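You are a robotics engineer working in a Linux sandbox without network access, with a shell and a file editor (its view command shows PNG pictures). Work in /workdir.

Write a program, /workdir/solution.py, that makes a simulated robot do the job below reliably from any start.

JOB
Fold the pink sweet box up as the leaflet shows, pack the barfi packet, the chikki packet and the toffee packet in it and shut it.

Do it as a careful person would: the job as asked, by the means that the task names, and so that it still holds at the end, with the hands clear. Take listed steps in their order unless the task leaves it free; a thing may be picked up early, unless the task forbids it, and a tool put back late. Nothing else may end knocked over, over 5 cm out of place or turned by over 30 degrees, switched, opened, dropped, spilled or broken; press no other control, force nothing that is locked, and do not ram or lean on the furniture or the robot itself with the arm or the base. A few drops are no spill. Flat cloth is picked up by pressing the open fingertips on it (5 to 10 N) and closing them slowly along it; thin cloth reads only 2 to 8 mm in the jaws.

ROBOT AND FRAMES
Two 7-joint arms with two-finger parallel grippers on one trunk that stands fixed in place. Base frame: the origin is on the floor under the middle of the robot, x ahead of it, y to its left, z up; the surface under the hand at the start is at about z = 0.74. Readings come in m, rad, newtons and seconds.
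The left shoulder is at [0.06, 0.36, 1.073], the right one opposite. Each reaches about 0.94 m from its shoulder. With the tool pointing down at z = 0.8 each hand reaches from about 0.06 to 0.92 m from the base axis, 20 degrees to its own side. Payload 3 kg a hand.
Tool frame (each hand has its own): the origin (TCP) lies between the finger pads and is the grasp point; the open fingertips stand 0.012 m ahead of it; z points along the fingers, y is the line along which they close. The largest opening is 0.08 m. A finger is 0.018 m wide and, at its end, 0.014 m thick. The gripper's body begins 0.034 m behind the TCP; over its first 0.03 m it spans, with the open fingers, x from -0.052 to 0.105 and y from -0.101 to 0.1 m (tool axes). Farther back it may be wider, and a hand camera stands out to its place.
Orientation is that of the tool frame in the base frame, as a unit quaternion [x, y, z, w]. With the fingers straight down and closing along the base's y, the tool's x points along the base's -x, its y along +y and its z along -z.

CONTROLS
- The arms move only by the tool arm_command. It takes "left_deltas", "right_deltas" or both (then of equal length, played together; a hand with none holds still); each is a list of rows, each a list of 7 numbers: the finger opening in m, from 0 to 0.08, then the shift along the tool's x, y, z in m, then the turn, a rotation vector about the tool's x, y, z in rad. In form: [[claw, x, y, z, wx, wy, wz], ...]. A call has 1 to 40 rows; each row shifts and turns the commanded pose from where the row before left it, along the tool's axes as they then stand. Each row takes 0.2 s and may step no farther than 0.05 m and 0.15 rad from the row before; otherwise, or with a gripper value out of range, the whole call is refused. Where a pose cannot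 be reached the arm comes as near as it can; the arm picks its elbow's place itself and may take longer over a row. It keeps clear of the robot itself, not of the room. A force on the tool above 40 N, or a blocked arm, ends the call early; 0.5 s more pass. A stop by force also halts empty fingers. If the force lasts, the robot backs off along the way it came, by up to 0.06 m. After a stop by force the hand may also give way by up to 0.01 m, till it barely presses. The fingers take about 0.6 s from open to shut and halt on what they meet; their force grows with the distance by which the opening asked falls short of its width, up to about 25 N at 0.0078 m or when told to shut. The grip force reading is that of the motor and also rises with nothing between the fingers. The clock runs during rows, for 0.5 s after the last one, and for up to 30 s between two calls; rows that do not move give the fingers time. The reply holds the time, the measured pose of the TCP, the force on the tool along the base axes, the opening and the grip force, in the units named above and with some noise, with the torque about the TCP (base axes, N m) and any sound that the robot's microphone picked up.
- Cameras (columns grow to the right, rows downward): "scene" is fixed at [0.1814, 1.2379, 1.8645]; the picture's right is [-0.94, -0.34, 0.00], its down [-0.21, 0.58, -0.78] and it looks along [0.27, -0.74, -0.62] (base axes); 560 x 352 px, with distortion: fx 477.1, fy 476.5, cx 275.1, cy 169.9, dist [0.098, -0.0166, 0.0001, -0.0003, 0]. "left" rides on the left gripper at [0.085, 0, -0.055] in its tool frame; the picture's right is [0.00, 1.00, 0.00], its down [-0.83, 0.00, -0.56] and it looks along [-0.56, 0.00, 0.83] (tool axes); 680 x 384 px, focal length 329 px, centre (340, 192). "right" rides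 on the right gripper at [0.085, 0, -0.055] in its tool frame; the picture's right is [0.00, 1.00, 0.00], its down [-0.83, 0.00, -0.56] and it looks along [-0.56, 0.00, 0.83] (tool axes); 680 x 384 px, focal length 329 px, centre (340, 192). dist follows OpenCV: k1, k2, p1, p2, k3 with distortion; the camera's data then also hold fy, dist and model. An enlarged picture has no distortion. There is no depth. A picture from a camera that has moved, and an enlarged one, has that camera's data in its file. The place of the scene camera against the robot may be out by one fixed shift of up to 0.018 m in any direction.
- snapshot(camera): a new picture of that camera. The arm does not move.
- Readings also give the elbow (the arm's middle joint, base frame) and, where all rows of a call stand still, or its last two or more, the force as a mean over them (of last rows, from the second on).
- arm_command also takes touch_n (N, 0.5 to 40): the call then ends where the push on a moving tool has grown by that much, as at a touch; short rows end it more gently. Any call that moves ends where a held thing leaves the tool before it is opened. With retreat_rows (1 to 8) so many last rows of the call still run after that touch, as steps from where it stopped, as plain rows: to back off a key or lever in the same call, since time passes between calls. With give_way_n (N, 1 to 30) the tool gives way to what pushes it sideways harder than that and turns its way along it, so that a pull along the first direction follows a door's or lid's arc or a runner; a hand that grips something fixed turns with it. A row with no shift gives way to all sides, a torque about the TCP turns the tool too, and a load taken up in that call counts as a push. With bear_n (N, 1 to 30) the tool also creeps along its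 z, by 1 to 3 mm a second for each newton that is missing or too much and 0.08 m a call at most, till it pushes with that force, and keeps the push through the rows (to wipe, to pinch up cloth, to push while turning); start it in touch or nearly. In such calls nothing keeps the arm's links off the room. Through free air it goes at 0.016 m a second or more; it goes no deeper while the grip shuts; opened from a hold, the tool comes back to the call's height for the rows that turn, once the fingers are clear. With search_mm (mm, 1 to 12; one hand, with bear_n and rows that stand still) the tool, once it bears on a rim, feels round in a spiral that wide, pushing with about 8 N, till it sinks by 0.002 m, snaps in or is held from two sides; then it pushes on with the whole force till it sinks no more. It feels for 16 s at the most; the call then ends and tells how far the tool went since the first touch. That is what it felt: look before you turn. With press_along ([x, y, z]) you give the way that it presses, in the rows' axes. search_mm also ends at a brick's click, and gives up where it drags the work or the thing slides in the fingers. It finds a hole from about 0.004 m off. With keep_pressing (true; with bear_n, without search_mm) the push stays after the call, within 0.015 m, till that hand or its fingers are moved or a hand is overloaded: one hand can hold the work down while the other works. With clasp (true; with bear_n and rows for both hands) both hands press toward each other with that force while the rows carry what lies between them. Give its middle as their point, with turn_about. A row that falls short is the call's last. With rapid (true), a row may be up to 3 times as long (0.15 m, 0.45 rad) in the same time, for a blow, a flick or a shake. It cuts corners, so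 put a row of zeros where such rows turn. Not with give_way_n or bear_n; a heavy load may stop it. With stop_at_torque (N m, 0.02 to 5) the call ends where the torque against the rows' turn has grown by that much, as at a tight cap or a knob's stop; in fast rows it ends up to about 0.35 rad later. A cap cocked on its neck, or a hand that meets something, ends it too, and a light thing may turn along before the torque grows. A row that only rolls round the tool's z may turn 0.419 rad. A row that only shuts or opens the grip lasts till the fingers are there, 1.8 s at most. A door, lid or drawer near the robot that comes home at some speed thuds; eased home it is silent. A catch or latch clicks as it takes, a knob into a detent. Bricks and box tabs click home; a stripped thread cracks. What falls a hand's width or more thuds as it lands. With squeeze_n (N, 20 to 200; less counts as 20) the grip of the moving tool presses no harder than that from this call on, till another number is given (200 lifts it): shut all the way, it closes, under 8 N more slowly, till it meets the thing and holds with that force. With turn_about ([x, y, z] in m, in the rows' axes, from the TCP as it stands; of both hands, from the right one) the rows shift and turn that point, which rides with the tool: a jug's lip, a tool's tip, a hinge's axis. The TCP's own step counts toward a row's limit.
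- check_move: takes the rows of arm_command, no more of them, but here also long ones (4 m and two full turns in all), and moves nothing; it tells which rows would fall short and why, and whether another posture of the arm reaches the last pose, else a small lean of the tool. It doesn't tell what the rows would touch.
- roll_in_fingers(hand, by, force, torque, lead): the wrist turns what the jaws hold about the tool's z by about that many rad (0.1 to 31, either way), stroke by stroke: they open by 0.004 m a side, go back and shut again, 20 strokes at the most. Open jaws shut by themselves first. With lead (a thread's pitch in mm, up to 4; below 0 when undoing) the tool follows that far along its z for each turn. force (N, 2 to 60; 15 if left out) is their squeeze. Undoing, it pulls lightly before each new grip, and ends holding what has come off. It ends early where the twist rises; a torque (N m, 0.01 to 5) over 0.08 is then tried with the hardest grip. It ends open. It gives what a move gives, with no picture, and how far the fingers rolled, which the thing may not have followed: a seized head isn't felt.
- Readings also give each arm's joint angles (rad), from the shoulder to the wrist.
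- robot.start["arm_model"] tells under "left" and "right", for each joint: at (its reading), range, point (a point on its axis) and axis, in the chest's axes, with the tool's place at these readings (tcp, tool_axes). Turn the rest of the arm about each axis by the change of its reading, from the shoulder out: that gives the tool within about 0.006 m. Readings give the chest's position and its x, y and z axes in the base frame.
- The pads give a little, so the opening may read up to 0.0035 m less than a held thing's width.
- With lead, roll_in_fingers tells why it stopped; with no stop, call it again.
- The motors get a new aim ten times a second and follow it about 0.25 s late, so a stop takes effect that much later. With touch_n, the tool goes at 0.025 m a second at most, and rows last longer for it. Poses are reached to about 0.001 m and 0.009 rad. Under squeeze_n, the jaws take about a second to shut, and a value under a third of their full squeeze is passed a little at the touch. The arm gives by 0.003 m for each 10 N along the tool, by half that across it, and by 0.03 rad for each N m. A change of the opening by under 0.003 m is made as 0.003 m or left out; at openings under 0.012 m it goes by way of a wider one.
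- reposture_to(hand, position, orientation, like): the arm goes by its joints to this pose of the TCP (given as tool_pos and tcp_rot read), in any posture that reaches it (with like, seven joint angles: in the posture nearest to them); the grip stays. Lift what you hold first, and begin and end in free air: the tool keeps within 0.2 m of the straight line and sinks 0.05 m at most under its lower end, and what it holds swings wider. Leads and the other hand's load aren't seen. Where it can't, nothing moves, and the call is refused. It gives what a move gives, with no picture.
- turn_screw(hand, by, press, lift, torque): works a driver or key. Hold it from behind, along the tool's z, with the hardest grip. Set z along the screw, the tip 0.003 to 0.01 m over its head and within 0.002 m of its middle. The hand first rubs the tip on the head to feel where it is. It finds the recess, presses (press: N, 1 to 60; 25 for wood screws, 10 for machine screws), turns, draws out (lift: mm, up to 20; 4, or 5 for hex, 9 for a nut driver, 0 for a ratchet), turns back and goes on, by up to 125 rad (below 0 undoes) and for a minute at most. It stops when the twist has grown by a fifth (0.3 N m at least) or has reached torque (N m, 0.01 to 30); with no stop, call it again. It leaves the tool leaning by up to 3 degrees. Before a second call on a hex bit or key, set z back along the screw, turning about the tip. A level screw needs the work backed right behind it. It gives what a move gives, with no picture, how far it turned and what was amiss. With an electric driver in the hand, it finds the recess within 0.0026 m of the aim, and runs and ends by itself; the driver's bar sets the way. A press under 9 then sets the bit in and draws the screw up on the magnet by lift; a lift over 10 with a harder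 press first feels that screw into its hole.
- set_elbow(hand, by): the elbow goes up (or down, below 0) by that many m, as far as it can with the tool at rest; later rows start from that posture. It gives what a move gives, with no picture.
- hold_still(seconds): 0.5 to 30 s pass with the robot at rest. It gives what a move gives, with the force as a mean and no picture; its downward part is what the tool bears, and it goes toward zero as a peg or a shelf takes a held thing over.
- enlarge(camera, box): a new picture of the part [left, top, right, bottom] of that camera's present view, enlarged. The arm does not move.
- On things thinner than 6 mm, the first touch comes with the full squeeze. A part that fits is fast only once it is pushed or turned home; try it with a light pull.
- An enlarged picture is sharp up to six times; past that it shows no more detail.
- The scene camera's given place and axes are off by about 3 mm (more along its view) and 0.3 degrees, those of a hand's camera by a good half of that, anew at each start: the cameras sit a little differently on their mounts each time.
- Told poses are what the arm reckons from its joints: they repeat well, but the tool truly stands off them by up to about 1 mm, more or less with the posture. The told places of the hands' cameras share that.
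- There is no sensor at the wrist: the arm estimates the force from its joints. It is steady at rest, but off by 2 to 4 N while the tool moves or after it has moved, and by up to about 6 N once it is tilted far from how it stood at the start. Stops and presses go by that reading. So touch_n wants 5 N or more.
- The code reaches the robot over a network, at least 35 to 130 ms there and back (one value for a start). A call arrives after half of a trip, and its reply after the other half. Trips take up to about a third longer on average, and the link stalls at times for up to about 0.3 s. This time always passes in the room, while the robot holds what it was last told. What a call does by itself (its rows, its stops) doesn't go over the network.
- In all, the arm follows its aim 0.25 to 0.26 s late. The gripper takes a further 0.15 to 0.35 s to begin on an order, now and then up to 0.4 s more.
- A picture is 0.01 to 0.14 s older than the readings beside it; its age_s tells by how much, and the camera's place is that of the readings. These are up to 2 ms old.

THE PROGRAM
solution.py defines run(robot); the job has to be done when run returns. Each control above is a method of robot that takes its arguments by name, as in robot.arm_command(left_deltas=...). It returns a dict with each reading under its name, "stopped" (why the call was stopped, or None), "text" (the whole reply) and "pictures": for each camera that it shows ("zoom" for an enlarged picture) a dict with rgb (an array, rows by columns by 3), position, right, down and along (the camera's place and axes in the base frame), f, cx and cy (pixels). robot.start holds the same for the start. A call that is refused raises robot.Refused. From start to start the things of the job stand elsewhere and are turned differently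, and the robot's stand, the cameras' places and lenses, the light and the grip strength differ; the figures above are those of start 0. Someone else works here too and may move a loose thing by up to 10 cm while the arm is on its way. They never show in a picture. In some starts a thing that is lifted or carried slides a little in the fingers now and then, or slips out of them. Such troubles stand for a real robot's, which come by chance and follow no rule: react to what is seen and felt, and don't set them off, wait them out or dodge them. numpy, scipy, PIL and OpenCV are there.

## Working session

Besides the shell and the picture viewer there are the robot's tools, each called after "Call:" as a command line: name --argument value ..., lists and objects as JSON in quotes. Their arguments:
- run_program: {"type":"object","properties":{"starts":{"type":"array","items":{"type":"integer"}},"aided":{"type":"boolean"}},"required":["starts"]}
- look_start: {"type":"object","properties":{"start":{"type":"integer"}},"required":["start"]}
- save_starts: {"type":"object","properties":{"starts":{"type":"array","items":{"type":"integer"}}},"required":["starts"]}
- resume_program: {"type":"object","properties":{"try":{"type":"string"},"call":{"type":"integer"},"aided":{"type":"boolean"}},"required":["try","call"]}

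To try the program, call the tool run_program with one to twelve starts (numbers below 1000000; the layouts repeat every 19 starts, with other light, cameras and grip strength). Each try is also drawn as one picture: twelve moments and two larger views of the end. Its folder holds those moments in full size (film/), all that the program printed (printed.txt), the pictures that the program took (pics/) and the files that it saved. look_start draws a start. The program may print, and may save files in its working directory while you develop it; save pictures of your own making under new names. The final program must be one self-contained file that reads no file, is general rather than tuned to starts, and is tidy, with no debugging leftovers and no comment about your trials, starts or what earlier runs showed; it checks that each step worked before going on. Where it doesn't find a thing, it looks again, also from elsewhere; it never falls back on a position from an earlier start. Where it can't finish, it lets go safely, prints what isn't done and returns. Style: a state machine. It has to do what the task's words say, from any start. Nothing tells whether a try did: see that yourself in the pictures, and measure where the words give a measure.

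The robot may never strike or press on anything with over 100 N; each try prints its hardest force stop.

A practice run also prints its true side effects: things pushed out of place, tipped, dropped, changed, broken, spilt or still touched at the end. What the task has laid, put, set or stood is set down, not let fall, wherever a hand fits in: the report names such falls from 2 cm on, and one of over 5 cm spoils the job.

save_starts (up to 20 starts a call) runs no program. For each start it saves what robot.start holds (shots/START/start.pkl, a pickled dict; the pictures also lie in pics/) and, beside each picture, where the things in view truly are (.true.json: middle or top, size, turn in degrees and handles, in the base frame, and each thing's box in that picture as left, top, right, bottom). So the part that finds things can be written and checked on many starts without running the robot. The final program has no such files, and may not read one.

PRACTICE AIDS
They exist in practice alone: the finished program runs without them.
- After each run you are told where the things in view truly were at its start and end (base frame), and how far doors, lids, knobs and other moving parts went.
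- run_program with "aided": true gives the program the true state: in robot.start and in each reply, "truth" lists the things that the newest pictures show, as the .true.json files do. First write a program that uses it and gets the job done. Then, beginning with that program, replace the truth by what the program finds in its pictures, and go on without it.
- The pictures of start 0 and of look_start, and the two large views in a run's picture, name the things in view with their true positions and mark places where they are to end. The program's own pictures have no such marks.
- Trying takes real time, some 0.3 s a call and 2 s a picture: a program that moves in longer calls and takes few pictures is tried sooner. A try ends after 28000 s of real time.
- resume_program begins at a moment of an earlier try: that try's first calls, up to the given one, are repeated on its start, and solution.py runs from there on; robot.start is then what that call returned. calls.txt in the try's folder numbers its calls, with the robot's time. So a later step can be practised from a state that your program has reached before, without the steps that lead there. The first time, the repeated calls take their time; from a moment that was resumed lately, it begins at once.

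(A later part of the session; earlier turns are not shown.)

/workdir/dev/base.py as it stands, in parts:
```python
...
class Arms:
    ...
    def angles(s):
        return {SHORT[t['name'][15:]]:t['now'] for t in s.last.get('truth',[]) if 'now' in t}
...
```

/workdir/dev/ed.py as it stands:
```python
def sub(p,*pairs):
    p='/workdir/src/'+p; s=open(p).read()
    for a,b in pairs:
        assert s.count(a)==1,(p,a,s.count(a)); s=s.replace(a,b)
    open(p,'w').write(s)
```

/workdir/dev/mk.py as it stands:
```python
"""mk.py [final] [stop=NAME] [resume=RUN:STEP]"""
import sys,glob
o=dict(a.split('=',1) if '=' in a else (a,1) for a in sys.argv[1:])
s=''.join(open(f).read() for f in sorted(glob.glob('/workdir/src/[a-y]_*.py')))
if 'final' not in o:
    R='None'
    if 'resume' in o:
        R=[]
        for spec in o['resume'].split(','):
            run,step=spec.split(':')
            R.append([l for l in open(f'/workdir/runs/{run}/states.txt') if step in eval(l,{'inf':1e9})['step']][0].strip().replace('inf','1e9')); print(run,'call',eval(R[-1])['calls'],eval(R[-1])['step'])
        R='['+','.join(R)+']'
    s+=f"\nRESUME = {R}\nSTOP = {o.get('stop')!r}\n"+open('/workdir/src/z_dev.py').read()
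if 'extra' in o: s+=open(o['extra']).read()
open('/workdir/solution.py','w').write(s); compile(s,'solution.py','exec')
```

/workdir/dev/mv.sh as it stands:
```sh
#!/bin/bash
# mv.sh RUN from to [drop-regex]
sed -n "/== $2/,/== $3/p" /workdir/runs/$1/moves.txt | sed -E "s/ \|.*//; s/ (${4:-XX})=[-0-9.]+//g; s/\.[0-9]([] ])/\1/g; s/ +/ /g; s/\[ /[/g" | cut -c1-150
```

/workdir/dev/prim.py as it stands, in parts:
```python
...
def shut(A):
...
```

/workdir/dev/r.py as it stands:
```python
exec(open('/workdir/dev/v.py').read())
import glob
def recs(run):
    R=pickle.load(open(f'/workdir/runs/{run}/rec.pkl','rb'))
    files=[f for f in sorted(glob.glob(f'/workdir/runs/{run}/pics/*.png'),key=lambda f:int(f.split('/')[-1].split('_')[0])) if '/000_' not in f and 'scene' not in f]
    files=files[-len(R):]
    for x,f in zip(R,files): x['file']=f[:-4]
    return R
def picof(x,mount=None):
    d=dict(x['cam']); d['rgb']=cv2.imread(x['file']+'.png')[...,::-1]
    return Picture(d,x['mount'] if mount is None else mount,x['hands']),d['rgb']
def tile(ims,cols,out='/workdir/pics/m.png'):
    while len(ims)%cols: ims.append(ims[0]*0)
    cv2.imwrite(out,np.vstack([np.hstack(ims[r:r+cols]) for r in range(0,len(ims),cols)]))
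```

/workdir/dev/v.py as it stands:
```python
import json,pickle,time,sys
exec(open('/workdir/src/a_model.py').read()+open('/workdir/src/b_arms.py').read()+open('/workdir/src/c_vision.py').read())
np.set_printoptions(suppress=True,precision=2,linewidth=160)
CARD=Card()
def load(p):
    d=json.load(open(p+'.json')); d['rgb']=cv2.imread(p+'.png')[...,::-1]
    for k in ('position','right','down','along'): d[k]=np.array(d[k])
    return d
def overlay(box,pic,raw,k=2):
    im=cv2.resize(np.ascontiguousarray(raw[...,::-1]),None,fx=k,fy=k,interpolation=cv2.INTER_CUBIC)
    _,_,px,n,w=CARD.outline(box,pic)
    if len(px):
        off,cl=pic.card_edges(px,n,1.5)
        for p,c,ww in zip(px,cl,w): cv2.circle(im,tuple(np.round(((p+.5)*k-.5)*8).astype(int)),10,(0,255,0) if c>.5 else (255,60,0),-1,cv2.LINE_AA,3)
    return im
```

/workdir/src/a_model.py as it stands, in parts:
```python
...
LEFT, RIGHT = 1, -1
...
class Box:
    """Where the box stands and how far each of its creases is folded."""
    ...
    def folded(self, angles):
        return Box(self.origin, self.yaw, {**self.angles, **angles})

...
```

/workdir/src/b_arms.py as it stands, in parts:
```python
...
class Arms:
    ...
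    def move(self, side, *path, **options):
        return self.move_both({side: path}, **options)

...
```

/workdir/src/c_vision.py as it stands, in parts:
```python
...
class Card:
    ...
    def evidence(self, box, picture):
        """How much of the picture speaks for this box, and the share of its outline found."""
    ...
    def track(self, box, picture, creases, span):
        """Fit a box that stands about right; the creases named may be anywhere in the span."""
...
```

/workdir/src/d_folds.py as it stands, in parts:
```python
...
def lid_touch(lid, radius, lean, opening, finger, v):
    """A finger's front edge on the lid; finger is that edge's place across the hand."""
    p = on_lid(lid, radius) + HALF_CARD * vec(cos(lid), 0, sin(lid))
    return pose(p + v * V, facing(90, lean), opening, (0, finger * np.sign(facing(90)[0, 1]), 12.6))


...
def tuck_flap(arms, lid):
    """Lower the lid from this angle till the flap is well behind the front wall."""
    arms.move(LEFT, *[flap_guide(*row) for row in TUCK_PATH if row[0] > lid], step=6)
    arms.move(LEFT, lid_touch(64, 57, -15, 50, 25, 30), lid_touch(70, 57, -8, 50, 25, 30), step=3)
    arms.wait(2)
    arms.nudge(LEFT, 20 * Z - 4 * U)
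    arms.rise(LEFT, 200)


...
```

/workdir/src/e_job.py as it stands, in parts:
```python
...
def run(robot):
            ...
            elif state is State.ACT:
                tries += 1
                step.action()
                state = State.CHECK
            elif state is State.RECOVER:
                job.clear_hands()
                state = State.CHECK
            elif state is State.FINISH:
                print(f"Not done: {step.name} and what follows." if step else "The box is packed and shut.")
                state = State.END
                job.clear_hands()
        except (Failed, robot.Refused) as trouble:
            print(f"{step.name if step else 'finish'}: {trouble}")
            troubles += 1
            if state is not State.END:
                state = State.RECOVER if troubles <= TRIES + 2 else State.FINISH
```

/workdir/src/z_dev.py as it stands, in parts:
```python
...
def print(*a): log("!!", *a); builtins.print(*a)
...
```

```bash
cd /workdir && for s in 49 74 69; do echo "--- $s"; dev/mv.sh 060_start$s "tuck the flap" "press" "[lr][a-z]+" | tail -n +10 | grep -v " r\[" | grep -v "g79" ; done; ls runs/056_start32/pics runs/059_start21 2>&1 | head -20
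```

```text
--- 49
#513 865 l[192 30 171] F[2 -0 -0] g49 B=89 T=69 F=90 L=-64 true[0 -1] -0.0
#514 869 l[80 30 164] F[6. -0 6] g49 B=91 T=106 F=89 L=-26 true[0 -1] 0.0
#519 882 l[-16 29 97] F[2 -2 4. ] g50 B=91 T=126 F=89 L=49 true[-4 -5] 4.3
#520 883 l[-22 29 93. ] F[2 -1 3] g50 B=91 T=121 F=89 L=61 true[-4 -5] 4.4
#522 887 l[-26 30 112. ] F[1 0 1. ] g50 B=91 T=107 F=89 L=48 true[-5 -5. ] 3.9
#523 889 l[-27 29 199] F[1 -0 -0] g49 T=77 F=89 L=16 true[-5 -5. ] 3.9
#527 895 l[6. 30 174] F[1. -1 -0] g49 B=91 T=77 F=89 L=16 true[-0 -1] -0.1
#528 898 l[-1. 29 125] F[0. -0 1] g50 B=90 T=116 F=89 L=30 true[-0 -1] -0.2
#529 900 l[-17 29 96] F[3 -0 1] g50 B=91 T=120 F=89 L=53 true[-2 -2. ] 0.2
#530 901 l[-22 29 92] F[3 -1 1] g50 B=91 T=112 F=89 L=63 true[-2 -2. ] 0.4
#532 905 l[-25 30 99] F[1 -1. -1] g49 touch B=91 T=107 F=89 L=59 true[-3 -1] 0.2
#533 906 l[-27 30. 109] F[2 -0 -0] g49 B=91 T=107 F=89 L=59 true[-3 -1] 0.2
#534 908 l[-28 30 200] F[1 -1 -1] g49 T=107 F=89 L=59 true[-3 -1] 0.3
== press the lid shut
--- 74
#514 827 l[189. 30. 171] F[-0 -1 -0] g49 B=89 T=70 F=89 L=-65 true[-0 -2] 0.0
#515 831 l[79 29 162] F[6 -0 5] g49 B=91 T=109 F=89 L=-27 true[-0 -2] 0.0
#520 843 l[-17 29 95] F[0. -2 5. ] g50 B=91 T=125 F=89 L=50 true[-5 -5] 4.2
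#521 844 l[-23 29 91] F[-1 -0 5] g50 B=91 T=119 F=89 L=62 true[-5 -5] 4.0
#523 848 l[-26 29 104] F[-1 -1 2] g50 touch B=91 T=109 F=89 L=55 true[-5 -5] 3.8
#524 849 l[-28 30. 110] F[0 0 0] g49 B=91 T=103 F=89 L=50 true[-5 -4] 3.7
#525 850 l[-28 29 198] F[-0 -0 -0] g49 T=77 F=89 L=18 true[-5 -5. ] 3.7
#529 858 l[1 31 172] F[0 -1 -0] g49 B=91 T=77 F=89 L=18 true[-1 -2] -0.0
#530 860 l[-2 30 123. ] F[-1 -0 1] g50 B=90 T=118 F=89 L=32 true[-1 -2] -0.0
#531 863 l[-16 30 96] F[1 -1 2. ] g50 B=91 T=119 F=89 L=54 true[-1 -2] 0.2
#532 863 l[-23 30 91] F[0 0 4] g50 B=91 T=109 F=89 L=65 true[-2 -2] 0.2
#534 867 l[-24 30 93. ] F[0 0 1] g50 touch B=91 T=107 F=89 L=64 true[-2 -2] 0.2
#535 869 l[-27 29 109] F[1 -1 0] g49 B=91 T=107 F=89 L=59 true[-2 -2] 0.3
#536 870 l[-28 30 199] F[0 0 -0] g49 T=107 F=89 L=59 true[-2. -2] 0.5
== press the lid shut
--- 69
#504 812 l[8 199 230] F[-0 -0. 0] g80 B=89 F=89 true[-0 -1] -0.1
#506 815 l[191 30. 169] F[-2 -0 0] g49 B=89 T=70 F=89 L=-65 true[0 -1] 0.1
#507 819 l[77 30 160] F[1. -1 3. ] g49 B=91 T=113 F=89 L=-27 true[0 -1] 0.2
#512 831 l[-18 30 96. ] F[1 -0 1] g51 B=91 T=118 F=89 L=55 true[-1 -3] 1.8
#513 832 l[-24 29 91] F[-1 0 5] g51 B=91 T=109 F=89 L=66 true[-1 -3] 1.8
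#515 835 l[-25 30 97] F[-0 0 3] g49 touch B=91 T=107 F=89 L=61 true[-1 -3] 1.8
#516 837 l[-27 30 110] F[-0 -0 0] g49 B=91 T=107 F=89 L=59 true[-1 -3] 1.9
#517 839 l[-28 29 199] F[-1 0 1. ] g49 T=107 F=89 L=59 true[-1 -3. ] 1.9
#518 840 l[9. 200 230] F[-0 -2 1] g80 true[-1 -3. ] 1.9
== press the lid shut
runs/056_start32/pics:
003_left.png

runs/059_start21:
calls.txt
film.png
log.txt
moves.txt
printed.txt
rec.pkl
solution.py
states.txt
```

```bash
cd /workdir && python3 - <<'P'
exec(open('dev/ed.py').read())
sub('d_folds.py',
("""    arms.move(LEFT, lid_touch(64, 57, -15, 50, 25, 30), lid_touch(70, 57, -8, 50, 25, 30), step=3)
""","""    arms.move(LEFT, *[lid_touch(a, 57, lean, opening, opening / 2, 30)
                      for a, lean, opening in ((64, -15, 50), (70, -8, 52), (74, -5, 66), (80, -2, 66))], step=3)
"""))
sub('e_job.py',
("""                print(f"Not done: {step.name} and what follows." if step else "The box is packed and shut.")
""","""                undone = [s.name for s in (step, *steps) if s]
                print(f"Not done: {', '.join(undone)}." if undone else "The box is packed and shut.")
"""))
P
python3 dev/mk.py "resume=060_start49:tuck,060_start74:tuck,060_start48:tuck,060_start44:tuck"
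```

```text
060_start49 call 497 tuck the flap in
060_start74 call 498 tuck the flap in
060_start48 call 483 tuck the flap in
060_start44 call 489 tuck the flap in
```

Call:
resume_program --try "060_start49" --call 497 --aided true

```text
start 49: the program ran to its end; ended at 918 s after 41 calls; force stops 0; side effects: none; picture: runs/061_start49/film.png
truly, at the start (base frame, m): pink sweet box middle [0.427, 0.113, 0.741], turned -72.0 degrees; barfi packet middle [0.688, -0.272, 0.758], turned 96.0 degrees; pink sweet box inside top [0.431, 0.114, 0.743], turned -72.0 degrees; chikki packet middle [0.603, -0.281, 0.758], turned 96.0 degrees; toffee packet middle [0.518, -0.29, 0.758], turned 96.0 degrees; pink sweet box back wall middle [0.512, 0.141, 0.741], turned to -0.0 degrees (shut 90.0, open 0.0); pink sweet box right back ear middle [0.547, 0.032, 0.741], turned to 0.0 degrees (shut 90.0, open 0.0); pink sweet box lid middle [0.595, 0.169, 0.741], turned to -0.0 degrees (shut 90.0, open 0.0); pink sweet box right lid wing middle [0.629, 0.066, 0.741], turned to 0.0 degrees (shut 90.0, open 0.0); sweets board middle [0.603, -0.281, 0.745], turned 96.0 degrees; pink sweet box right outer wall middle [0.468, -0.01, 0.741], turned to -0.0 degrees (shut 90.0, open 0.0); pink sweet box left back ear middle [0.474, 0.249, 0.741], turned to 0.0 degrees (shut 90.0, open 0.0); pink sweet box right wall top middle [0.48, -0.047, 0.741], turned to 0.0 degrees (shut 90.0, open 0.0); pink sweet box left lid wing middle [0.561, 0.271, 0.741], turned to 0.0 degrees (shut 90.0, open 0.0); pink sweet box tuck flap middle [0.675, 0.195, 0.741], turned to -0.0 degrees (shut 90.0, open 0.0); pink sweet box front wall middle [0.342, 0.084, 0.741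], turned to 0.0 degrees (shut 90.0, open 0.0)
truly, at the end (base frame, m): pink sweet box right wall top middle [0.534, 0.071, 0.813], turned to 89.7 degrees (shut 90.0, open 0.0); pink sweet box left wall top middle [0.52, 0.251, 0.813], turned to 90.3 degrees (shut 90.0, open 0.0); pink sweet box right lid wing middle [0.534, 0.079, 0.785], turned to 89.5 degrees (shut 90.0, open 0.0); pink sweet box right outer wall middle [0.534, 0.068, 0.777], turned to 89.6 degrees (shut 90.0, open 0.0); pink sweet box left lid wing middle [0.522, 0.243, 0.785], turned to 89.8 degrees (shut 90.0, open 0.0); pink sweet box left outer wall middle [0.52, 0.254, 0.777], turned to 89.6 degrees (shut 90.0, open 0.0); pink sweet box right inner wall middle [0.533, 0.075, 0.778], turned to 89.7 degrees (shut 90.0, open 0.0); pink sweet box left inner wall middle [0.52, 0.247, 0.778], turned to 89.2 degrees (shut 90.0, open 0.0); pink sweet box lid middle [0.527, 0.161, 0.812], turned to 90.0 degrees (shut 90.0, open 0.0); pink sweet box back wall middle [0.58, 0.165, 0.777], turned to 91.0 degrees (shut 90.0, open 0.0); pink sweet box tuck flap middle [0.476, 0.157, 0.779], turned to 89.7 degrees (shut 90.0, open 0.0); pink sweet box front wall middle [0.473, 0.157, 0.777], turned to 89.3 degrees (shut 90.0, open 0.0); sweets board middle [0.603, -0.281, 0.745], turned 96.0 degrees; sweet box leaflet middle [0.844, 0.064, 0.873], turned -105.0 degrees
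truly, parts that move: pink sweet box back wall turns from 90 (shut) to 0 (open) degrees: -0 at the start, -0 to 148.7 on the way, 91 at the end; pink sweet box right back ear turns from 90 (shut) to 0 (open) degrees: 0 at the start, -29.5 to 147.7 on the way, 89.5 at the end; pink sweet box lid turns from 90 (shut) to 0 (open) degrees: -0 at the start, -106.1 to 90 on the way, 90 at the end; pink sweet box right lid wing turns from 90 (shut) to 0 (open) degrees: 0 at the start, -1.6 to 157.3 on the way, 89.5 at the end; pink sweet box right outer wall turns from 90 (shut) to 0 (open) degrees: -0 at the start, -0.1 to 90.4 on the way, 89.6 at the end; pink sweet box left back ear turns from 90 (shut) to 0 (open) degrees: 0 at the start, -29.5 to 145.8 on the way, 89.5 at the end; pink sweet box right wall top turns from 90 (shut) to 0 (open) degrees: 0 at the start, -0.3 to 99.4 on the way, 89.7 at the end; pink sweet box left lid wing turns from 90 (shut) to 0 (open) degrees: 0 at the start, -1.4 to 152.8 on the way, 89.8 at the end
The box is packed and shut.
```

Call:
resume_program --try "060_start48" --call 483 --aided true

```text
start 48: the program ran to its end; ended at 869 s after 41 calls; force stops 0; side effects: none; picture: runs/062_start48/film.png
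truly, at the start (base frame, m): pink sweet box middle [0.524, 0.172, 0.741], turned -88.0 degrees; barfi packet middle [0.546, -0.348, 0.758], turned -38.0 degrees; pink sweet box inside top [0.528, 0.172, 0.743], turned -88.0 degrees; chikki packet middle [0.598, -0.281, 0.758], turned -38.0 degrees; toffee packet middle [0.65, -0.214, 0.758], turned -38.0 degrees; pink sweet box left back ear middle [0.608, 0.289, 0.741], turned to 0.0 degrees (shut 90.0, open 0.0); pink sweet box left lid wing middle [0.698, 0.286, 0.741], turned to 0.0 degrees (shut 90.0, open 0.0); pink sweet box back wall middle [0.614, 0.175, 0.741], turned to -0.0 degrees (shut 90.0, open 0.0); pink sweet box lid middle [0.702, 0.178, 0.741], turned to -0.0 degrees (shut 90.0, open 0.0); pink sweet box left outer wall middle [0.52, 0.301, 0.741], turned to -0.0 degrees (shut 90.0, open 0.0); pink sweet box left wall top middle [0.519, 0.339, 0.741], turned to 0.0 degrees (shut 90.0, open 0.0); pink sweet box tuck flap middle [0.786, 0.181, 0.741], turned to -0.0 degrees (shut 90.0, open 0.0); pink sweet box left inner wall middle [0.517, 0.378, 0.741], turned to 0.0 degrees (shut 90.0, open 0.0); pink sweet box right back ear middle [0.616, 0.061, 0.741], turned to 0.0 degrees (shut 90.0, open 0.0); pink sweet box right lid wing middle [0.705, 0.07, 0.741], turned to 0.0 degrees (shut 90.0, open 0.0); pink sweet box left front ear middle [0.432, 0.282, 0.741], turned to -0.0 degrees (shut 90.0, open 0.0)
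truly, at the end (base frame, m): pink sweet box right wall top middle [0.553, 0.074, 0.813], turned to 89.0 degrees (shut 90.0, open 0.0); pink sweet box left wall top middle [0.545, 0.254, 0.813], turned to 89.8 degrees (shut 90.0, open 0.0); pink sweet box right lid wing middle [0.553, 0.083, 0.786], turned to 91.6 degrees (shut 90.0, open 0.0); pink sweet box right outer wall middle [0.553, 0.07, 0.777], turned to 89.6 degrees (shut 90.0, open 0.0); pink sweet box left lid wing middle [0.547, 0.246, 0.786], turned to 90.0 degrees (shut 90.0, open 0.0); pink sweet box left outer wall middle [0.545, 0.257, 0.777], turned to 89.6 degrees (shut 90.0, open 0.0); pink sweet box right inner wall middle [0.553, 0.077, 0.778], turned to 90.4 degrees (shut 90.0, open 0.0); pink sweet box left inner wall middle [0.546, 0.25, 0.778], turned to 89.7 degrees (shut 90.0, open 0.0); pink sweet box lid middle [0.549, 0.164, 0.812], turned to 89.7 degrees (shut 90.0, open 0.0); pink sweet box tuck flap middle [0.498, 0.162, 0.779], turned to 90.0 degrees (shut 90.0, open 0.0); pink sweet box back wall middle [0.602, 0.166, 0.777], turned to 91.0 degrees (shut 90.0, open 0.0); pink sweet box front wall middle [0.495, 0.162, 0.777], turned to 89.3 degrees (shut 90.0, open 0.0); sweets board middle [0.598, -0.281, 0.745], turned -38.0 degrees; sweet box leaflet middle [0.945, 0.023, 0.873], turned -90.0 degrees
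truly, parts that move: pink sweet box left back ear turns from 90 (shut) to 0 (open) degrees: 0 at the start, -29.3 to 147.2 on the way, 89.5 at the end; pink sweet box left lid wing turns from 90 (shut) to 0 (open) degrees: 0 at the start, -1.4 to 153.3 on the way, 90 at the end; pink sweet box back wall turns from 90 (shut) to 0 (open) degrees: -0 at the start, -0 to 148.7 on the way, 91 at the end; pink sweet box lid turns from 90 (shut) to 0 (open) degrees: -0 at the start, -106.8 to 89.7 on the way, 89.7 at the end; pink sweet box left outer wall turns from 90 (shut) to 0 (open) degrees: -0 at the start, -0 to 90.3 on the way, 89.6 at the end; pink sweet box left wall top turns from 90 (shut) to 0 (open) degrees: 0 at the start, 0 to 99.3 on the way, 89.8 at the end; pink sweet box tuck flap turns from 90 (shut) to 0 (open) degrees: -0 at the start, -1.7 to 129.6 on the way, 90 at the end; pink sweet box left inner wall turns from 90 (shut) to 0 (open) degrees: 0 at the start, 0 to 109.9 on the way, 89.7 at the end
The box is packed and shut.
```

```bash
cd /workdir; for r in 061_start49 062_start48; do cut -c1-130 runs/$r/log.txt; dev/mv.sh $r "tuck the flap" "XXX" "[lr][a-z]+" | tail -n +10 | grep -v " r\[" | grep -v "g79"; done; cat > dev/t11.py <<'P'
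exec(open('/workdir/dev/r.py').read())
ims=[]
for run in sys.argv[1:]:
    for x in recs(run)[-3:]:
        pic,raw=picof(x); b=Box(*x['out']); ims.append(overlay(b,pic,raw,1)[20:330,120:620])
        print(run,x['call'],round(b.angles['lid']),[(l,round(CARD.evidence(CARD.track(b.folded(dict(lid=l,flap=f)),pic,(),None),pic)[0]),round(CARD.evidence(b.folded(dict(lid=l,flap=f)),pic)[0])) for l,f in ((90,88),(75,100),(62,105),(25,76))])
tile(ims,3)
P
python3 dev/t11.py 061_start49 062_start48
```

```text
== tuck the flap in #497 t=839
  look#499l 0.91 at [534.4 164.3] -0.1 true[ 0.2 -1.3] -0.2 B=90 L=-64 
  look#505l 0.87 at [534.3 164.1] -0.1 true[ 0.5 -1.1] -0.2 B=90 L=-65 
  look#511l 0.88 at [533.2 164.5] -0.0 true[ 0.5 -1.3] -0.3 B=90 L=-65 
  look#524l 0.79 at [526.1 162.3] 3.8 true[ 0.7 -1.5] 0.5 B=90 L=76 
== press the lid shut #524 t=890
  look#526l 0.79 at [525.5 162.1] 3.9 true[ 1.3 -1.3] 0.4 B=90 L=76 
  look#533l 0.89 at [526.4 161.6] 4.4 true[ 0.3 -0.8] -0.2 B=90 L=91 lw=92/90 
== end #533 t=912
!! The box is packed and shut.
#512 864 l[192 30. 172. ] F[1 -1 -0] g49 B=89 T=69 F=90 L=-64 true[0 -1] -0.2
#513 868 l[80 30 164] F[6 -0 6] g49 B=91 T=107 F=89 L=-26 true[0 -1] -0.2
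#518 880 l[-16 29 97] F[1 0 2] g50 B=91 T=125 F=89 L=50 true[-3 -4] 4.5
#519 882 l[-33 29 84] F[2 -1 2] g66 B=91 T=102 F=89 L=74 true[-6 -3] 4.5
#521 887 l[-37 30. 104. ] F[2 -0 -0] g66 B=91 T=102 F=89 L=74 true[-6 -3] 4.4
#522 888 l[-38 29 199] F[1 0 -0] g66 T=102 F=89 L=74 true[-6 -3] 4.4
== press the lid shut
#527 896 l[-12 -0 109. ] F[1 -0 0] g0 B=91 T=102 F=89 L=74 true[1 -1] 0.5
#528 899 l[-18 -0 73] F[1 -0 2] g0 B=91 T=89 F=89 L=90 true[1 -1] 0.4
#530 908 l[-18 -0 87] F[1 -0 -0] g0 B=91 T=89 F=89 L=90 true[1 -1] 0.4
#531 909 l[-19 -0 200. ] F[0 0 -1] g0 B=91 T=89 F=89 L=90 true[1 -1] 0.4
== tuck the flap in #483 t=790
  look#485l 0.88 at [556.2 167.1] 0.2 true[ 0.4 -1.8] 0.1 B=89 L=-63 
  look#491l 0.87 at [556.1 167.2] 0.2 true[ 0.7 -1.8] 0.0 B=89 L=-63 
  look#497l 0.84 at [554.5 167. ] 0.1 true[ 0.5 -1.8] -0.1 B=89 L=-63 
  look#510l 0.73 at [548.8 166. ] 2.2 true[ 0.2 -2. ] 0.2 B=89 L=78 
== press the lid shut #510 t=840
  look#512l 0.76 at [548.  165.7] 1.7 true[ 1.1 -1.8] 0.7 B=89 L=78 rw=94/92 
  look#519l 0.86 at [548.5 165.7] 2.2 true[ 0.6 -1.7] 0.2 B=89 L=90 rw=94/92 
== end #519 t=862
!! The box is packed and shut.
#498 814 l[190 29 174] F[-0 -1 2] g49 B=89 T=70 F=89 L=-64 true[0 -1] -0.0
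#499 819 l[78 30. 161] F[4 0 4. ] g49 B=91 T=111 F=89 L=-27 true[0 -1] 0.0
#504 830 l[-17 29 96] F[0 -1 5] g50 B=91 T=120 F=89 L=53 true[-1 -3] 1.8
#505 832 l[-34 29 84] F[-0 2 5] g65 B=91 T=101 F=89 L=75 true[-5 -3] 2.3
#507 836 l[-38 29 103] F[0 0 0] g66 B=91 T=101 F=89 L=75 true[-5 -3] 2.3
#508 838 l[-38 29 200] F[0 0 0] g66 T=101 F=89 L=75 true[-5 -3. ] 2.3
== press the lid shut
#513 845 l[-14 -0 105] F[0 0 1] g0 B=91 T=101 F=89 L=75 true[1 -1] 0.7
#514 849 l[-20 -0 73. ] F[-0 0 4] g0 B=91 T=90 F=89 L=89 true[1. -1] 0.5
#516 857 l[-20. 0 87] F[-0 1 -0] g0 B=91 T=90 F=89 L=89 true[1. -1] 0.5
#517 859 l[-20 -0 199] F[-0 0 1] g0 B=91 T=90 F=89 L=89 true[1. -1] 0.5
061_start49 524 76 [(90, 57, 35), (75, 60, 58), (62, 62, 30), (25, -40, -56)]
061_start49 526 76 [(90, 58, 37), (75, 61, 62), (62, 62, 31), (25, -85, -58)]
061_start49 533 91 [(90, 90, 89), (75, 90, 35), (62, 63, 25), (25, -50, -31)]
062_start48 510 78 [(90, 54, 36), (75, 60, 44), (62, 61, 19), (25, -90, -64)]
062_start48 512 78 [(90, 55, 38), (75, 58, 48), (62, 60, 22), (25, -83, -61)]
062_start48 519 90 [(90, 90, 87), (75, 90, 40), (62, 58, 26), (25, -60, -39)]
```

View /workdir/pics/m.png

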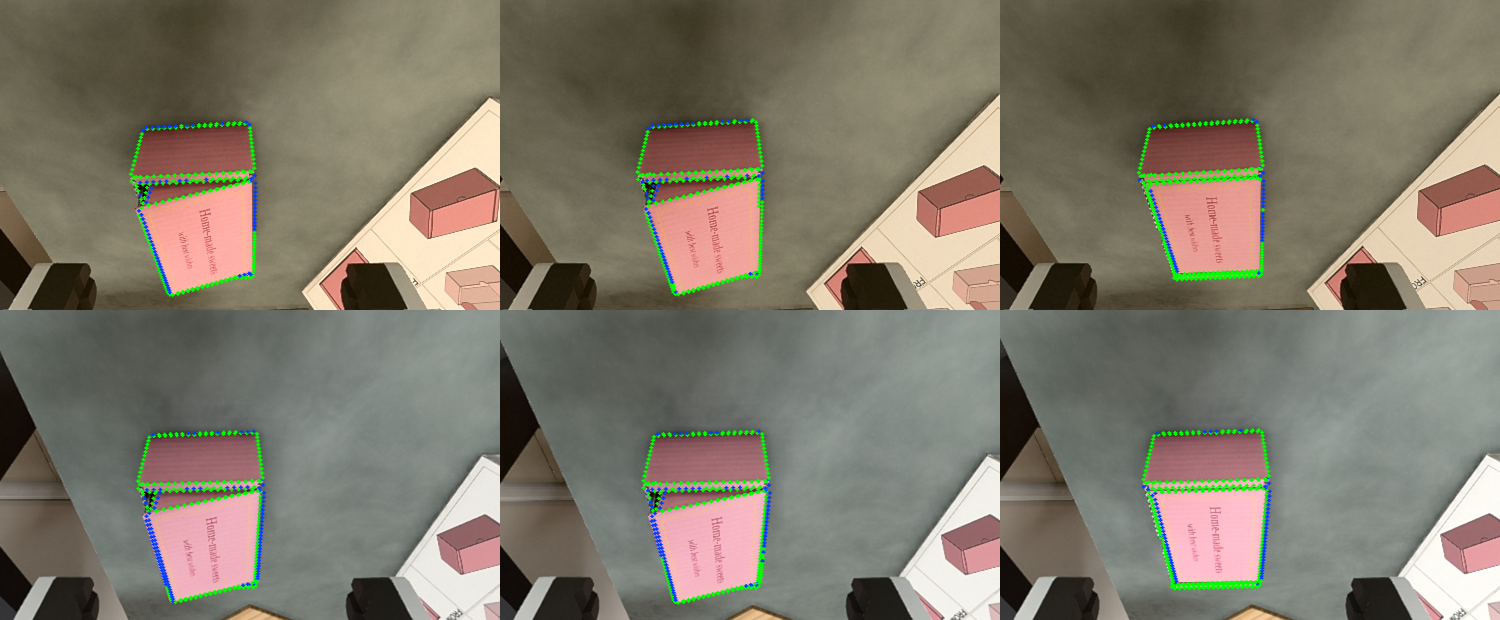

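```bash
cd /workdir && ls && ls dev && wc -l src/*.py && grep -n "LID_SHAPES" -r src
```

```text
dev
pics
runs
shots
solution.py
src
start0
base.py
c1.py
drop.sh
ed.py
el.sh
geo.py
lay.py
mk.py
mont.py
mv.sh
p1.py
prim.py
q1.py
q2.py
q3.py
q4.py
q5.py
q6.py
q7.py
q8.py
q9.py
r.py
rl.sh
sim.py
src_046
src_049
src_056
sw.py
t1.py
t10.py
t11.py
t2.py
t3.py
t4.py
t5.py
t6.py
t7.py
t8.py
t9.py
v.py
x1.py
x_roll.py
xd.py
  128 src/a_model.py
  207 src/b_arms.py
  376 src/c_vision.py
  350 src/d_folds.py
  460 src/e_job.py
   92 src/z_dev.py
 1613 total
src/e_job.py:7:LID_SHAPES = [{"lid": lid, "flap": flap} for lid, flap in ((90, 88), (62, 105), (25, 76), (-15, 74), (-60, 71))]
src/e_job.py:48:        yield Step("tuck the flap in", lambda: self.lid_angle(LID_SHAPES) > 50, self.tuck)
src/e_job.py:49:        yield Step("press the lid shut", lambda: self.lid_angle(LID_SHAPES) > 87, self.press_shut)
```

```bash
cd /workdir && cat src/e_job.py
```

```text
# ---------------------------------------------------------------- the job

SIDE_PANELS = ("outer wall", "wall top", "inner wall")
OPEN_SHAPES = [{"lid": lid, "flap": -1.1 * lid} for lid in (-65, -30, 0)]
LID_SHAPES = [{"lid": lid, "flap": flap} for lid, flap in ((90, 88), (62, 105), (25, 76), (-15, 74), (-60, 71))]
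TRIES = 7

Step = namedtuple("Step", "name is_done action")


class Job:
    """The steps of the job. Each has a check, which looks at the box, and an action."""

    def __init__(self, robot):
        self.robot, self.arms, self.card = robot, Arms(robot), Card()
        self.mounts = {side: np.zeros(6) for side in NAME}
        self.holder, self.grip = None, None
        self.leaflet, self.calibrated = None, False
        self.seated, self.handled, self.on_rim = set(), set(), None

    def steps(self):
        def fold(name, watcher, creases, span, least, action, *args):
            return Step(name, lambda: self.look(watcher, creases, span) >= least, lambda: action(*args))

        yield Step("find the blank", lambda: self.leaflet is not None, self.survey)
        yield Step("calibrate the cameras", lambda: self.calibrated, self.calibrate)
        side = LEFT if self.arms.box.yaw < -5 and self.arms.stretch(LEFT, (-180, 40, 0)) > 295 else RIGHT
        yield fold("lift the front wall", side, ["front"], (0, 100), 6, self.lift_front, side)
        yield fold("fold the front wall", side, ["front"], (0, 100), 70, self.fold_front, side)
        yield fold("raise the back wall", LEFT, ["back"], (0, 100), 37, self.raise_back)
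        yield fold("fold the back wall", LEFT, ["back"], (20, 100), 70, self.fold_back)
        for side in (RIGHT, LEFT):
            for ear, action in (("back ear", fold_back_ear), ("front ear", fold_front_ear)):
                crease = f"{NAME[side]} {ear}"
                yield fold(f"fold the {crease}", side, [crease], (-30, 100), 60, self.fold_ear, side, crease, action)
        yield fold("straighten the back wall", LEFT, ["back"], (40, 100), 81, self.straighten_back)
        for side in (LEFT, RIGHT):
            yield Step(f"roll the {NAME[side]} wall", lambda: self.is_rolled(side), lambda: self.roll(side))
        for side in (RIGHT, LEFT):
            crease = f"{NAME[side]} wing"
            yield fold(f"fold the {crease}", side, [crease], (0, 110), 78, self.fold_wing, side)
        yield Step("fold the flap", lambda: self.lid_angle(OPEN_SHAPES) < -52, self.fold_flap)
        for level, packet in enumerate(PACKETS):
            yield Step(f"pack the {packet.name} packet", lambda: self.is_packed(packet),
                       lambda: self.pack(packet, level))
        yield Step("tuck the flap in", lambda: self.lid_angle(LID_SHAPES) > 50, self.tuck)
        yield Step("press the lid shut", lambda: self.lid_angle(LID_SHAPES) > 87, self.press_shut)

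    # ---- looking

    def picture(self, side):
        hands = [(*self.arms.measured(s), hand_blocks(self.arms.width(s))) for s in NAME]
        data = self.robot.snapshot(camera=NAME[side])["pictures"][NAME[side]]
        return Picture(data, self.mounts[side], hands)

    def view(self, side, eye, azimuth, pitch):
        """Take a picture from a place in the base frame."""
        box = self.arms.box
        self.arms.travel(side, camera_pose(box.from_base(eye), azimuth - box.yaw, pitch))
        return self.picture(side)

    def park(self, side, *place):
        arms = self.arms
        p, R = arms.aimed(side)
        if side == RIGHT and (arms.box.axes @ R)[1, 0] > 0.3:
            arms.move(side, (p + 60 * (Z - V), facing(180), None))
            arms.settle(side)
        arms.travel(side, arms.lookout(side, *place))
        if "meet the other arm" in arms.reply["text"]:
            arms.nudge(side, 70 * side * V + 20 * Z, step=15)
            arms.travel(side, arms.lookout(side, *place))
        elif "7 at its end" in arms.reply["text"]:
            arms.reposture(side, *arms.lookout(side, *place)[:2])

    def look(self, side, creases=(), span=None, shapes=({},)):
        """Find the box with this hand's camera; gives the fold of the creases named."""
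        if side == self.holder:
            self.let_go()
        for place in ((), (260, 330), (150, 380)):
            self.park(side, *place)
            box, share = self.card.locate(self.arms.box, self.picture(side), creases, span, shapes)
            if share > 0.45:
                self.arms.box = box
                return box.angles[creases[0]] if creases else None
        raise Failed("the box is not to be seen")

    def expect(self, angles):
        self.arms.box = self.arms.box.folded(angles)

    # ---- holding the box

    def let_go(self):
        arms, side, grip = self.arms, self.holder, self.grip
        self.holder = self.grip = None
        if side:
            if grip != "press":
                arms.bear_down(side, 0, rounds=1)
                arms.set_jaws(side, 30)
            arms.rise(side, 180)
            arms.move(side, pose((-50, 180 * side, 210), facing(90 * side, 0, 10 * side)))
            self.park(side)

    def press(self, side, u, v, R, newtons, opening=80):
        if (self.holder, self.grip) == (side, "press"):
            self.arms.rise(side, 60)
        else:
            self.let_go()
        self.holder, self.grip = side, "press"
        self.arms.press_on(side, u, v, R, newtons, opening)

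    def pinch(self, side, v, lean, station, newtons=12, opening=45):
        """Hold the box by its front wall, and slide it to the station."""
        arms, R = self.arms, facing(90 * side, 0, lean * side)
        if (self.holder, self.grip) != (side, v) or arms.width(side) < 1.5:
            self.let_go()
            self.park(side)
            arms.settle(side)
            u = -59 - 50 * cos(arms.box.angles["front"])
            arms.travel(side, pose((-65, 170 * side, 210), R, opening), pose((-62, v * side, 180), R),
                        pose((u, v * side, 110), R))
            self.holder, self.grip = side, "press"
            before = arms.box
            self.look(-side)
            if np.linalg.norm(arms.box.origin - before.origin) > 8:
                raise Failed("the box has been moved")
            touched = arms.move(side, pose((u, v * side, 46), R), step=5, touch_n=6)
            z = arms.where(side)[2] + 2 if touched else 46
            if z > 58:
                raise Failed("the fingers did not get round the front wall")
            arms.move(side, pose((-55, v * side, z), R, 0))
            self.grip = v
            if arms.width(side) > 6:
                arms.wait(1)
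            if not 1.5 < arms.width(side) < 6:
                raise Failed("the front wall is not between the fingers")
            self.expect({"front": 89.5})
        self.slide(pose((-55, v * side, max(47, arms.where(side)[2])), R), *station)
        if newtons:
            arms.bear_down(side, newtons)
        self.look(-side)
        arms.settle(-side)

    def slide(self, grip, x, y):
        """Draw the box back, across, square and forward, which keeps it off the leaflet."""
        arms, side = self.arms, self.holder
        (x0, y0, _), yaw = arms.box.origin, arms.box.yaw
        if max(abs(x - x0), abs(y - y0), 3 * abs(yaw)) > 12:
            for place in ((min(x, x0), y0, yaw), (min(x, x0), y, yaw), (min(x, x0), y, 0), (x, y, 0)):
                arms.box = arms.box.placed(*place)
                arms.move_both({side: [grip], -side: [arms.lookout(-side)]}, step=12, swing=2.3)

    def clear_hands(self):
        """Let go of everything and take both hands out of the way."""
        arms = self.arms
        if arms.carrying and arms.width(RIGHT) > 8:
            arms.nudge(RIGHT, -arms.where(RIGHT)[2] * Z, step=5, touch_n=6)
            arms.put_down(RIGHT)
        arms.carrying = False
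        for side in sorted(NAME, key=lambda s: s == self.holder):
            if side == self.holder:
                self.let_go()
            elif arms.where(side)[2] < 220:
                arms.set_jaws(side, min(80, arms.width(side) + 12))
                arms.nudge(side, -70 * arms.aimed(side)[1][:, 2], step=15)
                arms.rise(side, 260)
            self.park(side)

    # ---- the tray

    def survey(self):
        arms = self.arms
        arms.rise(RIGHT, 280)
        for x, y in ((400, 130), (380, 260), (480, 0)):
            picture = self.view(LEFT, (x, y, arms.box.origin[2] + 440), 180, 22)
            middle = pink_middle(picture, arms.box.origin[2])
            if middle is not None:
                box, share = self.card.locate(Box(middle, 0), picture, shift=140, swing=180)
                if share > 0.7:
                    arms.box = box
                    self.leaflet = leaflet_foot(picture, self.card.faces(box, picture), 90, 420)
                    return
        raise Failed("the blank is not to be seen")

    def calibrate(self):
        """Two views of the flat blank from each hand show how the cameras sit on their mounts."""
        arms, views = self.arms, []
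        for side in (LEFT, RIGHT):
            self.park(-side, 330, 260)
            views.append((side, self.view(side, arms.box.origin + (-110, 0, 340), 180, 22)))
            self.park(side)
            views.append((side, self.picture(side)))
        self.park(LEFT)
        box, mounts = self.card.calibrate(self.card.locate(arms.box, views[0][1])[0], views)
        self.calibrated = all(self.card.evidence(box, picture)[1] > 0.75 for _, picture in views)
        if self.calibrated:
            arms.box, self.mounts = box, mounts
        else:
            self.look(LEFT)

    def lift_front(self, side):
        self.press(-side, 60, -50 * side, facing(-90 * side, 0, -15 * side), 27)
        self.look(side)
        lift_edge(self.arms, side, (-HINGE_U, 40 * side), -U, 70.4, facing(90 * side), 10, 80, 45, 0.2)
        self.expect({"front": 13})

    def fold_front(self, side):
        self.press(-side, 135, -55 * side, facing(-90 * side, 0, -15 * side), 25)
        self.look(side)
        push_front_over(self.arms, side)
        self.expect({"front": 83})

    def raise_back(self):
        arms = self.arms
        self.pinch(RIGHT, 62, 18, (np.clip(self.leaflet - 322, 425, 535), 180), newtons=0)
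        hook_back_up(arms)
        arms.set_jaws(RIGHT, 30)
        self.grip = "press"
        arms.rise(RIGHT, 110)
        arms.press_on(RIGHT, -26, -70, facing(180, 2, -15), 20, opening=0)
        swing_back_up(arms)
        self.expect({"back": 46, "front": 83})

    def fold_back(self):
        self.let_go()
        self.press(RIGHT, 0, -200, facing(-90), 25)
        self.look(LEFT)
        push_back_over(self.arms)
        self.expect({"back": 82})

    def hold_for(self, side):
        """The other hand holds the tray where this one has room at its side."""
        self.pinch(-side, 62, 18, (585, 265 if side == RIGHT else 180))

    def fold_ear(self, side, crease, action):
        self.hold_for(side)
        action(self.arms, side)
        self.expect({crease: 85, "back": 72})

    def straighten_back(self):
        self.hold_for(LEFT)
        pull_back_upright(self.arms, LEFT)
        self.expect({"back": 85})

    def is_rolled(self, side):
        creases = [f"{NAME[side]} {part}" for part in SIDE_PANELS]
        if self.look(side, creases, (0, 90)) < 80:
            return False
        self.expect(dict.fromkeys(creases + [f"{NAME[side]} {end} ear" for end in ("front", "back")], 90))
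        return side in self.seated

    def roll(self, side):
        arms = self.arms
        self.hold_for(side)
        if arms.box.angles[f"{NAME[side]} outer wall"] < 80:
            self.seated.discard(side)
            arms.sounds = ""
            arms.move(side, pose((0, 270 * side, 170), facing(180), 65))
            raise_side(arms, side)
            crease_wall_top(arms, side)
        else:
            arms.move(side, pose((-10, 180 * side, 150), facing(180), 40), pose((-4, 88 * side, 110), facing(180)))
        seat_wall(arms, side)
        arms.move(side, pose((-10, 180 * side, 150), facing(180)), step=25)
        if "click" in arms.sounds:
            self.seated.add(side)
        self.expect({f"{NAME[side]} {part}": 90 for part in SIDE_PANELS})

    # ---- the lid

    def lid_station(self):
        return np.clip(self.leaflet - 215, 500, 560), 165

    def fold_wing(self, side):
        self.pinch(-side, *((62, 18) if side == RIGHT else (28, 8)), self.lid_station())
        fold_wing(self.arms, side)
        self.expect({f"{NAME[side]} wing": 90})

    def fold_flap(self):
        self.pinch(RIGHT, 28, 8, self.lid_station())
        fold_flap(self.arms)
        self.expect({"lid": -65, "flap": 71})

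    def lid_angle(self, shapes):
        self.look(LEFT, shapes=shapes)
        return self.arms.box.angles["lid"]

    def tuck(self):
        """The right hand holds the tray only until the lid comes up."""
        arms = self.arms
        self.park(RIGHT)
        if arms.box.angles["lid"] < -45:
            self.pinch(RIGHT, 33, 8, self.lid_station(), opening=26)
        lid = catch_lid(arms)
        if self.holder:
            arms.bear_down(RIGHT, 0, rounds=1)
            arms.set_jaws(RIGHT, 30)
            self.holder = self.grip = None
            arms.rise(RIGHT, 95)
            arms.move(RIGHT, pose((-100, -60, 100), facing(-90, 0, -8)), pose((-100, -220, 180), facing(-90)))
        tuck_flap(arms, lid)

    def press_shut(self):
        if self.arms.box.angles["lid"] > 50:
            press_lid(self.arms)
        else:
            self.tuck()

    # ---- the packets

    def is_packed(self, packet):
        """The wrapper's colour shows within the box's opening, and none of it over the rim."""
        if packet not in self.handled:
            return False
        self.look(LEFT)
        box, grid = self.arms.box, plan_grid(-75, 50, -115, 115, RIM_Z + HALF_CARD, 2)
        opening = (np.abs(grid[..., :2]) < (51, 85)).all(-1)
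        for eye, azimuth, pitch in (((-25, 0, 290), 180, 15), ((0, 130, 280), 90, 25)):
            picture = self.view(LEFT, box.to_base(eye), azimuth + box.yaw, pitch)
            coloured = picture.sample(picture.project(box.to_base(grid)), packet.wrapper(picture))[..., 0] > 0.3
            if (coloured & opening).sum() > 70:
                outside = grid[coloured & ~opening]
                self.on_rim = outside.mean(0) if len(outside) > 15 else None
                return self.on_rim is None
        self.on_rim = None
        return False

    def find(self, packet):
        """Look over the table for the packet, then measure it from near by, twice if it glares."""
        z = self.arms.box.origin[2] + 25
        for x, y in ((470, -240), (560, -130), (570, -260), (430, -20)):
            rough, share = packet.spot(self.view(RIGHT, (x, y, z + 380), 180, 20), (x + 140, y, z), 320)
            if share < 0.55:
                continue
            azimuth = (rough[3] - 70) % 180 + 70
            for back, pitch, least in ((90, 28, 0.55), (0, 12, 0.25)):
                eye = rough[:3] + vec(back * cos(azimuth), back * sin(azimuth), 240)
                place, share = packet.spot(self.view(RIGHT, eye, azimuth, pitch), rough[:3], 150)
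                if share > least:
                    return place
        return None

    def move_box(self, x, y):
        self.park(RIGHT)
        self.pinch(LEFT, 62, 18, (x, y), newtons=0)
        self.let_go()

    def pack(self, packet, level):
        """The lowest packet is held by one end with the other hanging down, to reach the floor."""
        arms = self.arms
        self.let_go()
        x, y = self.lid_station()
        if packet not in self.handled and arms.box.origin[1] > y + 40:
            self.move_box(x, y)
        self.handled.add(packet)
        self.park(LEFT, 260, 230)
        if self.on_rim is not None:
            sweep_rim(arms, self.on_rim[0])
            self.park(RIGHT)
            return
        place = self.find(packet)
        if place is None or (np.abs(arms.box.from_base(place[:3]))[:2] < (170, 205)).all():
            self.move_box(min(x, 530), y + 80)
            raise Failed(f"the {packet.name} packet does not lie in the open")
        offset = self.pick(packet, place, *((42, 15) if level == 0 else (0, 0)))
        self.put(packet, offset, (41, 36, 43)[level])

    def pick(self, packet, place, offset, pitch):
        """Grip the packet so far off its middle, away from the camera if the arm reaches there."""
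        arms = self.arms
        azimuth = (place[3] - 70) % 180 + 70 - arms.box.yaw
        along, top = vec(cos(azimuth), sin(azimuth), 0), arms.box.from_base(place[:3])
        if arms.stretch(RIGHT, top - offset * along + tilt(facing(azimuth), -along, pitch) @ WRIST) > 750:
            offset, pitch = -offset, -pitch
        p, R = top - offset * along, tilt(facing(azimuth), -along, pitch)
        arms.travel(RIGHT, pose(p + 110 * Z, R, packet.width + 22), pose(p + 45 * Z, R))
        self.check_place(packet, place)
        arms.move(RIGHT, pose(p + 8 * Z, R), step=15)
        free = arms.torque(RIGHT)
        arms.move(RIGHT, pose(p - 18 * Z, R), step=2, touch_n=6)
        if arms.where(RIGHT)[2] > p[2] - 6:
            arms.bear_down(RIGHT, 8, rounds=1)
            away = np.sign(np.cross(arms.torque(RIGHT) - free, Z) @ R[:, 1]) * R[:, 1]
            arms.move(RIGHT, pose(p + 45 * Z, R), step=15)
            self.check_place(packet, place)
            drag_packet(arms, top, facing(azimuth), 22 * away)
            raise Failed(f"the fingers had no room beside the {packet.name} packet")
        arms.nudge(RIGHT, 6.5 * Z)
        arms.set_jaws(RIGHT, 0, squeeze_n=20)
        arms.carrying = True
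        arms.rise(RIGHT, 85)
        self.check_grip(packet)
        return offset

    def check_place(self, packet, place):
        again, share = packet.fit(self.picture(RIGHT), place)
        if share < 0.25 or np.linalg.norm((again - place)[:2]) > 7:
            raise Failed(f"the {packet.name} packet has been moved")

    def check_grip(self, packet):
        if abs(self.arms.width(RIGHT) - packet.width) > 6:
            raise Failed(f"the {packet.name} packet is not in the fingers")

    def put(self, packet, offset, height):
        arms, R, p = self.arms, facing(90, -7), vec(5, -offset, height)
        arms.move(RIGHT, pose((-30, -250, 90), R), step=30)
        for _ in range(3):
            self.look(LEFT)
            self.check_grip(packet)
            arms.travel(RIGHT, pose((-20, -220, 140), R), pose(p - 100 * R[:, 2], R))
            self.check_grip(packet)
            arms.move(RIGHT, pose(p - 55 * R[:, 2], R), step=12)
            arms.move(RIGHT, pose(p, R), step=4, touch_n=6)
            if arms.where(RIGHT)[2] < height + 18:
                arms.put_down(RIGHT)
                arms.move(RIGHT, pose(p - 130 * R[:, 2], R), step=20)
                arms.move(RIGHT, pose((-30, -250, 220), facing(165)))
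                arms.settle(RIGHT)
                return
            arms.move(RIGHT, pose(p - 110 * R[:, 2], R), pose((-30, -250, 140), R), step=20)
        raise Failed(f"the {packet.name} packet does not go into the box")


# ---------------------------------------------------------------- the state machine

State = Enum("State", "NEXT CHECK ACT RECOVER FINISH END")


def run(robot):
    """Each step: look, act, check by looking again. After a trouble the hands are cleared first."""
    job = Job(robot)
    steps, state = job.steps(), State.NEXT
    while state is not State.END:
        try:
            if state is State.NEXT:
                step, tries, troubles = next(steps, None), 0, 0
                state = State.CHECK if step else State.FINISH
            elif state is State.CHECK:
                if step.is_done() and tries > 0:
                    state = State.NEXT
                else:
                    state = State.ACT if tries < TRIES else State.FINISH
            elif state is State.ACT:
                tries += 1
                step.action()
                state = State.CHECK
            elif state is State.RECOVER:
                job.clear_hands()
                state = State.CHECK
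            elif state is State.FINISH:
                undone = [s.name for s in (step, *steps) if s]
                print(f"Not done: {', '.join(undone)}." if undone else "The box is packed and shut.")
                state = State.END
                job.clear_hands()
        except (Failed, robot.Refused) as trouble:
            print(f"{step.name if step else 'finish'}: {trouble}")
            troubles += 1
            if state is not State.END:
                state = State.RECOVER if troubles <= TRIES + 2 else State.FINISH
```

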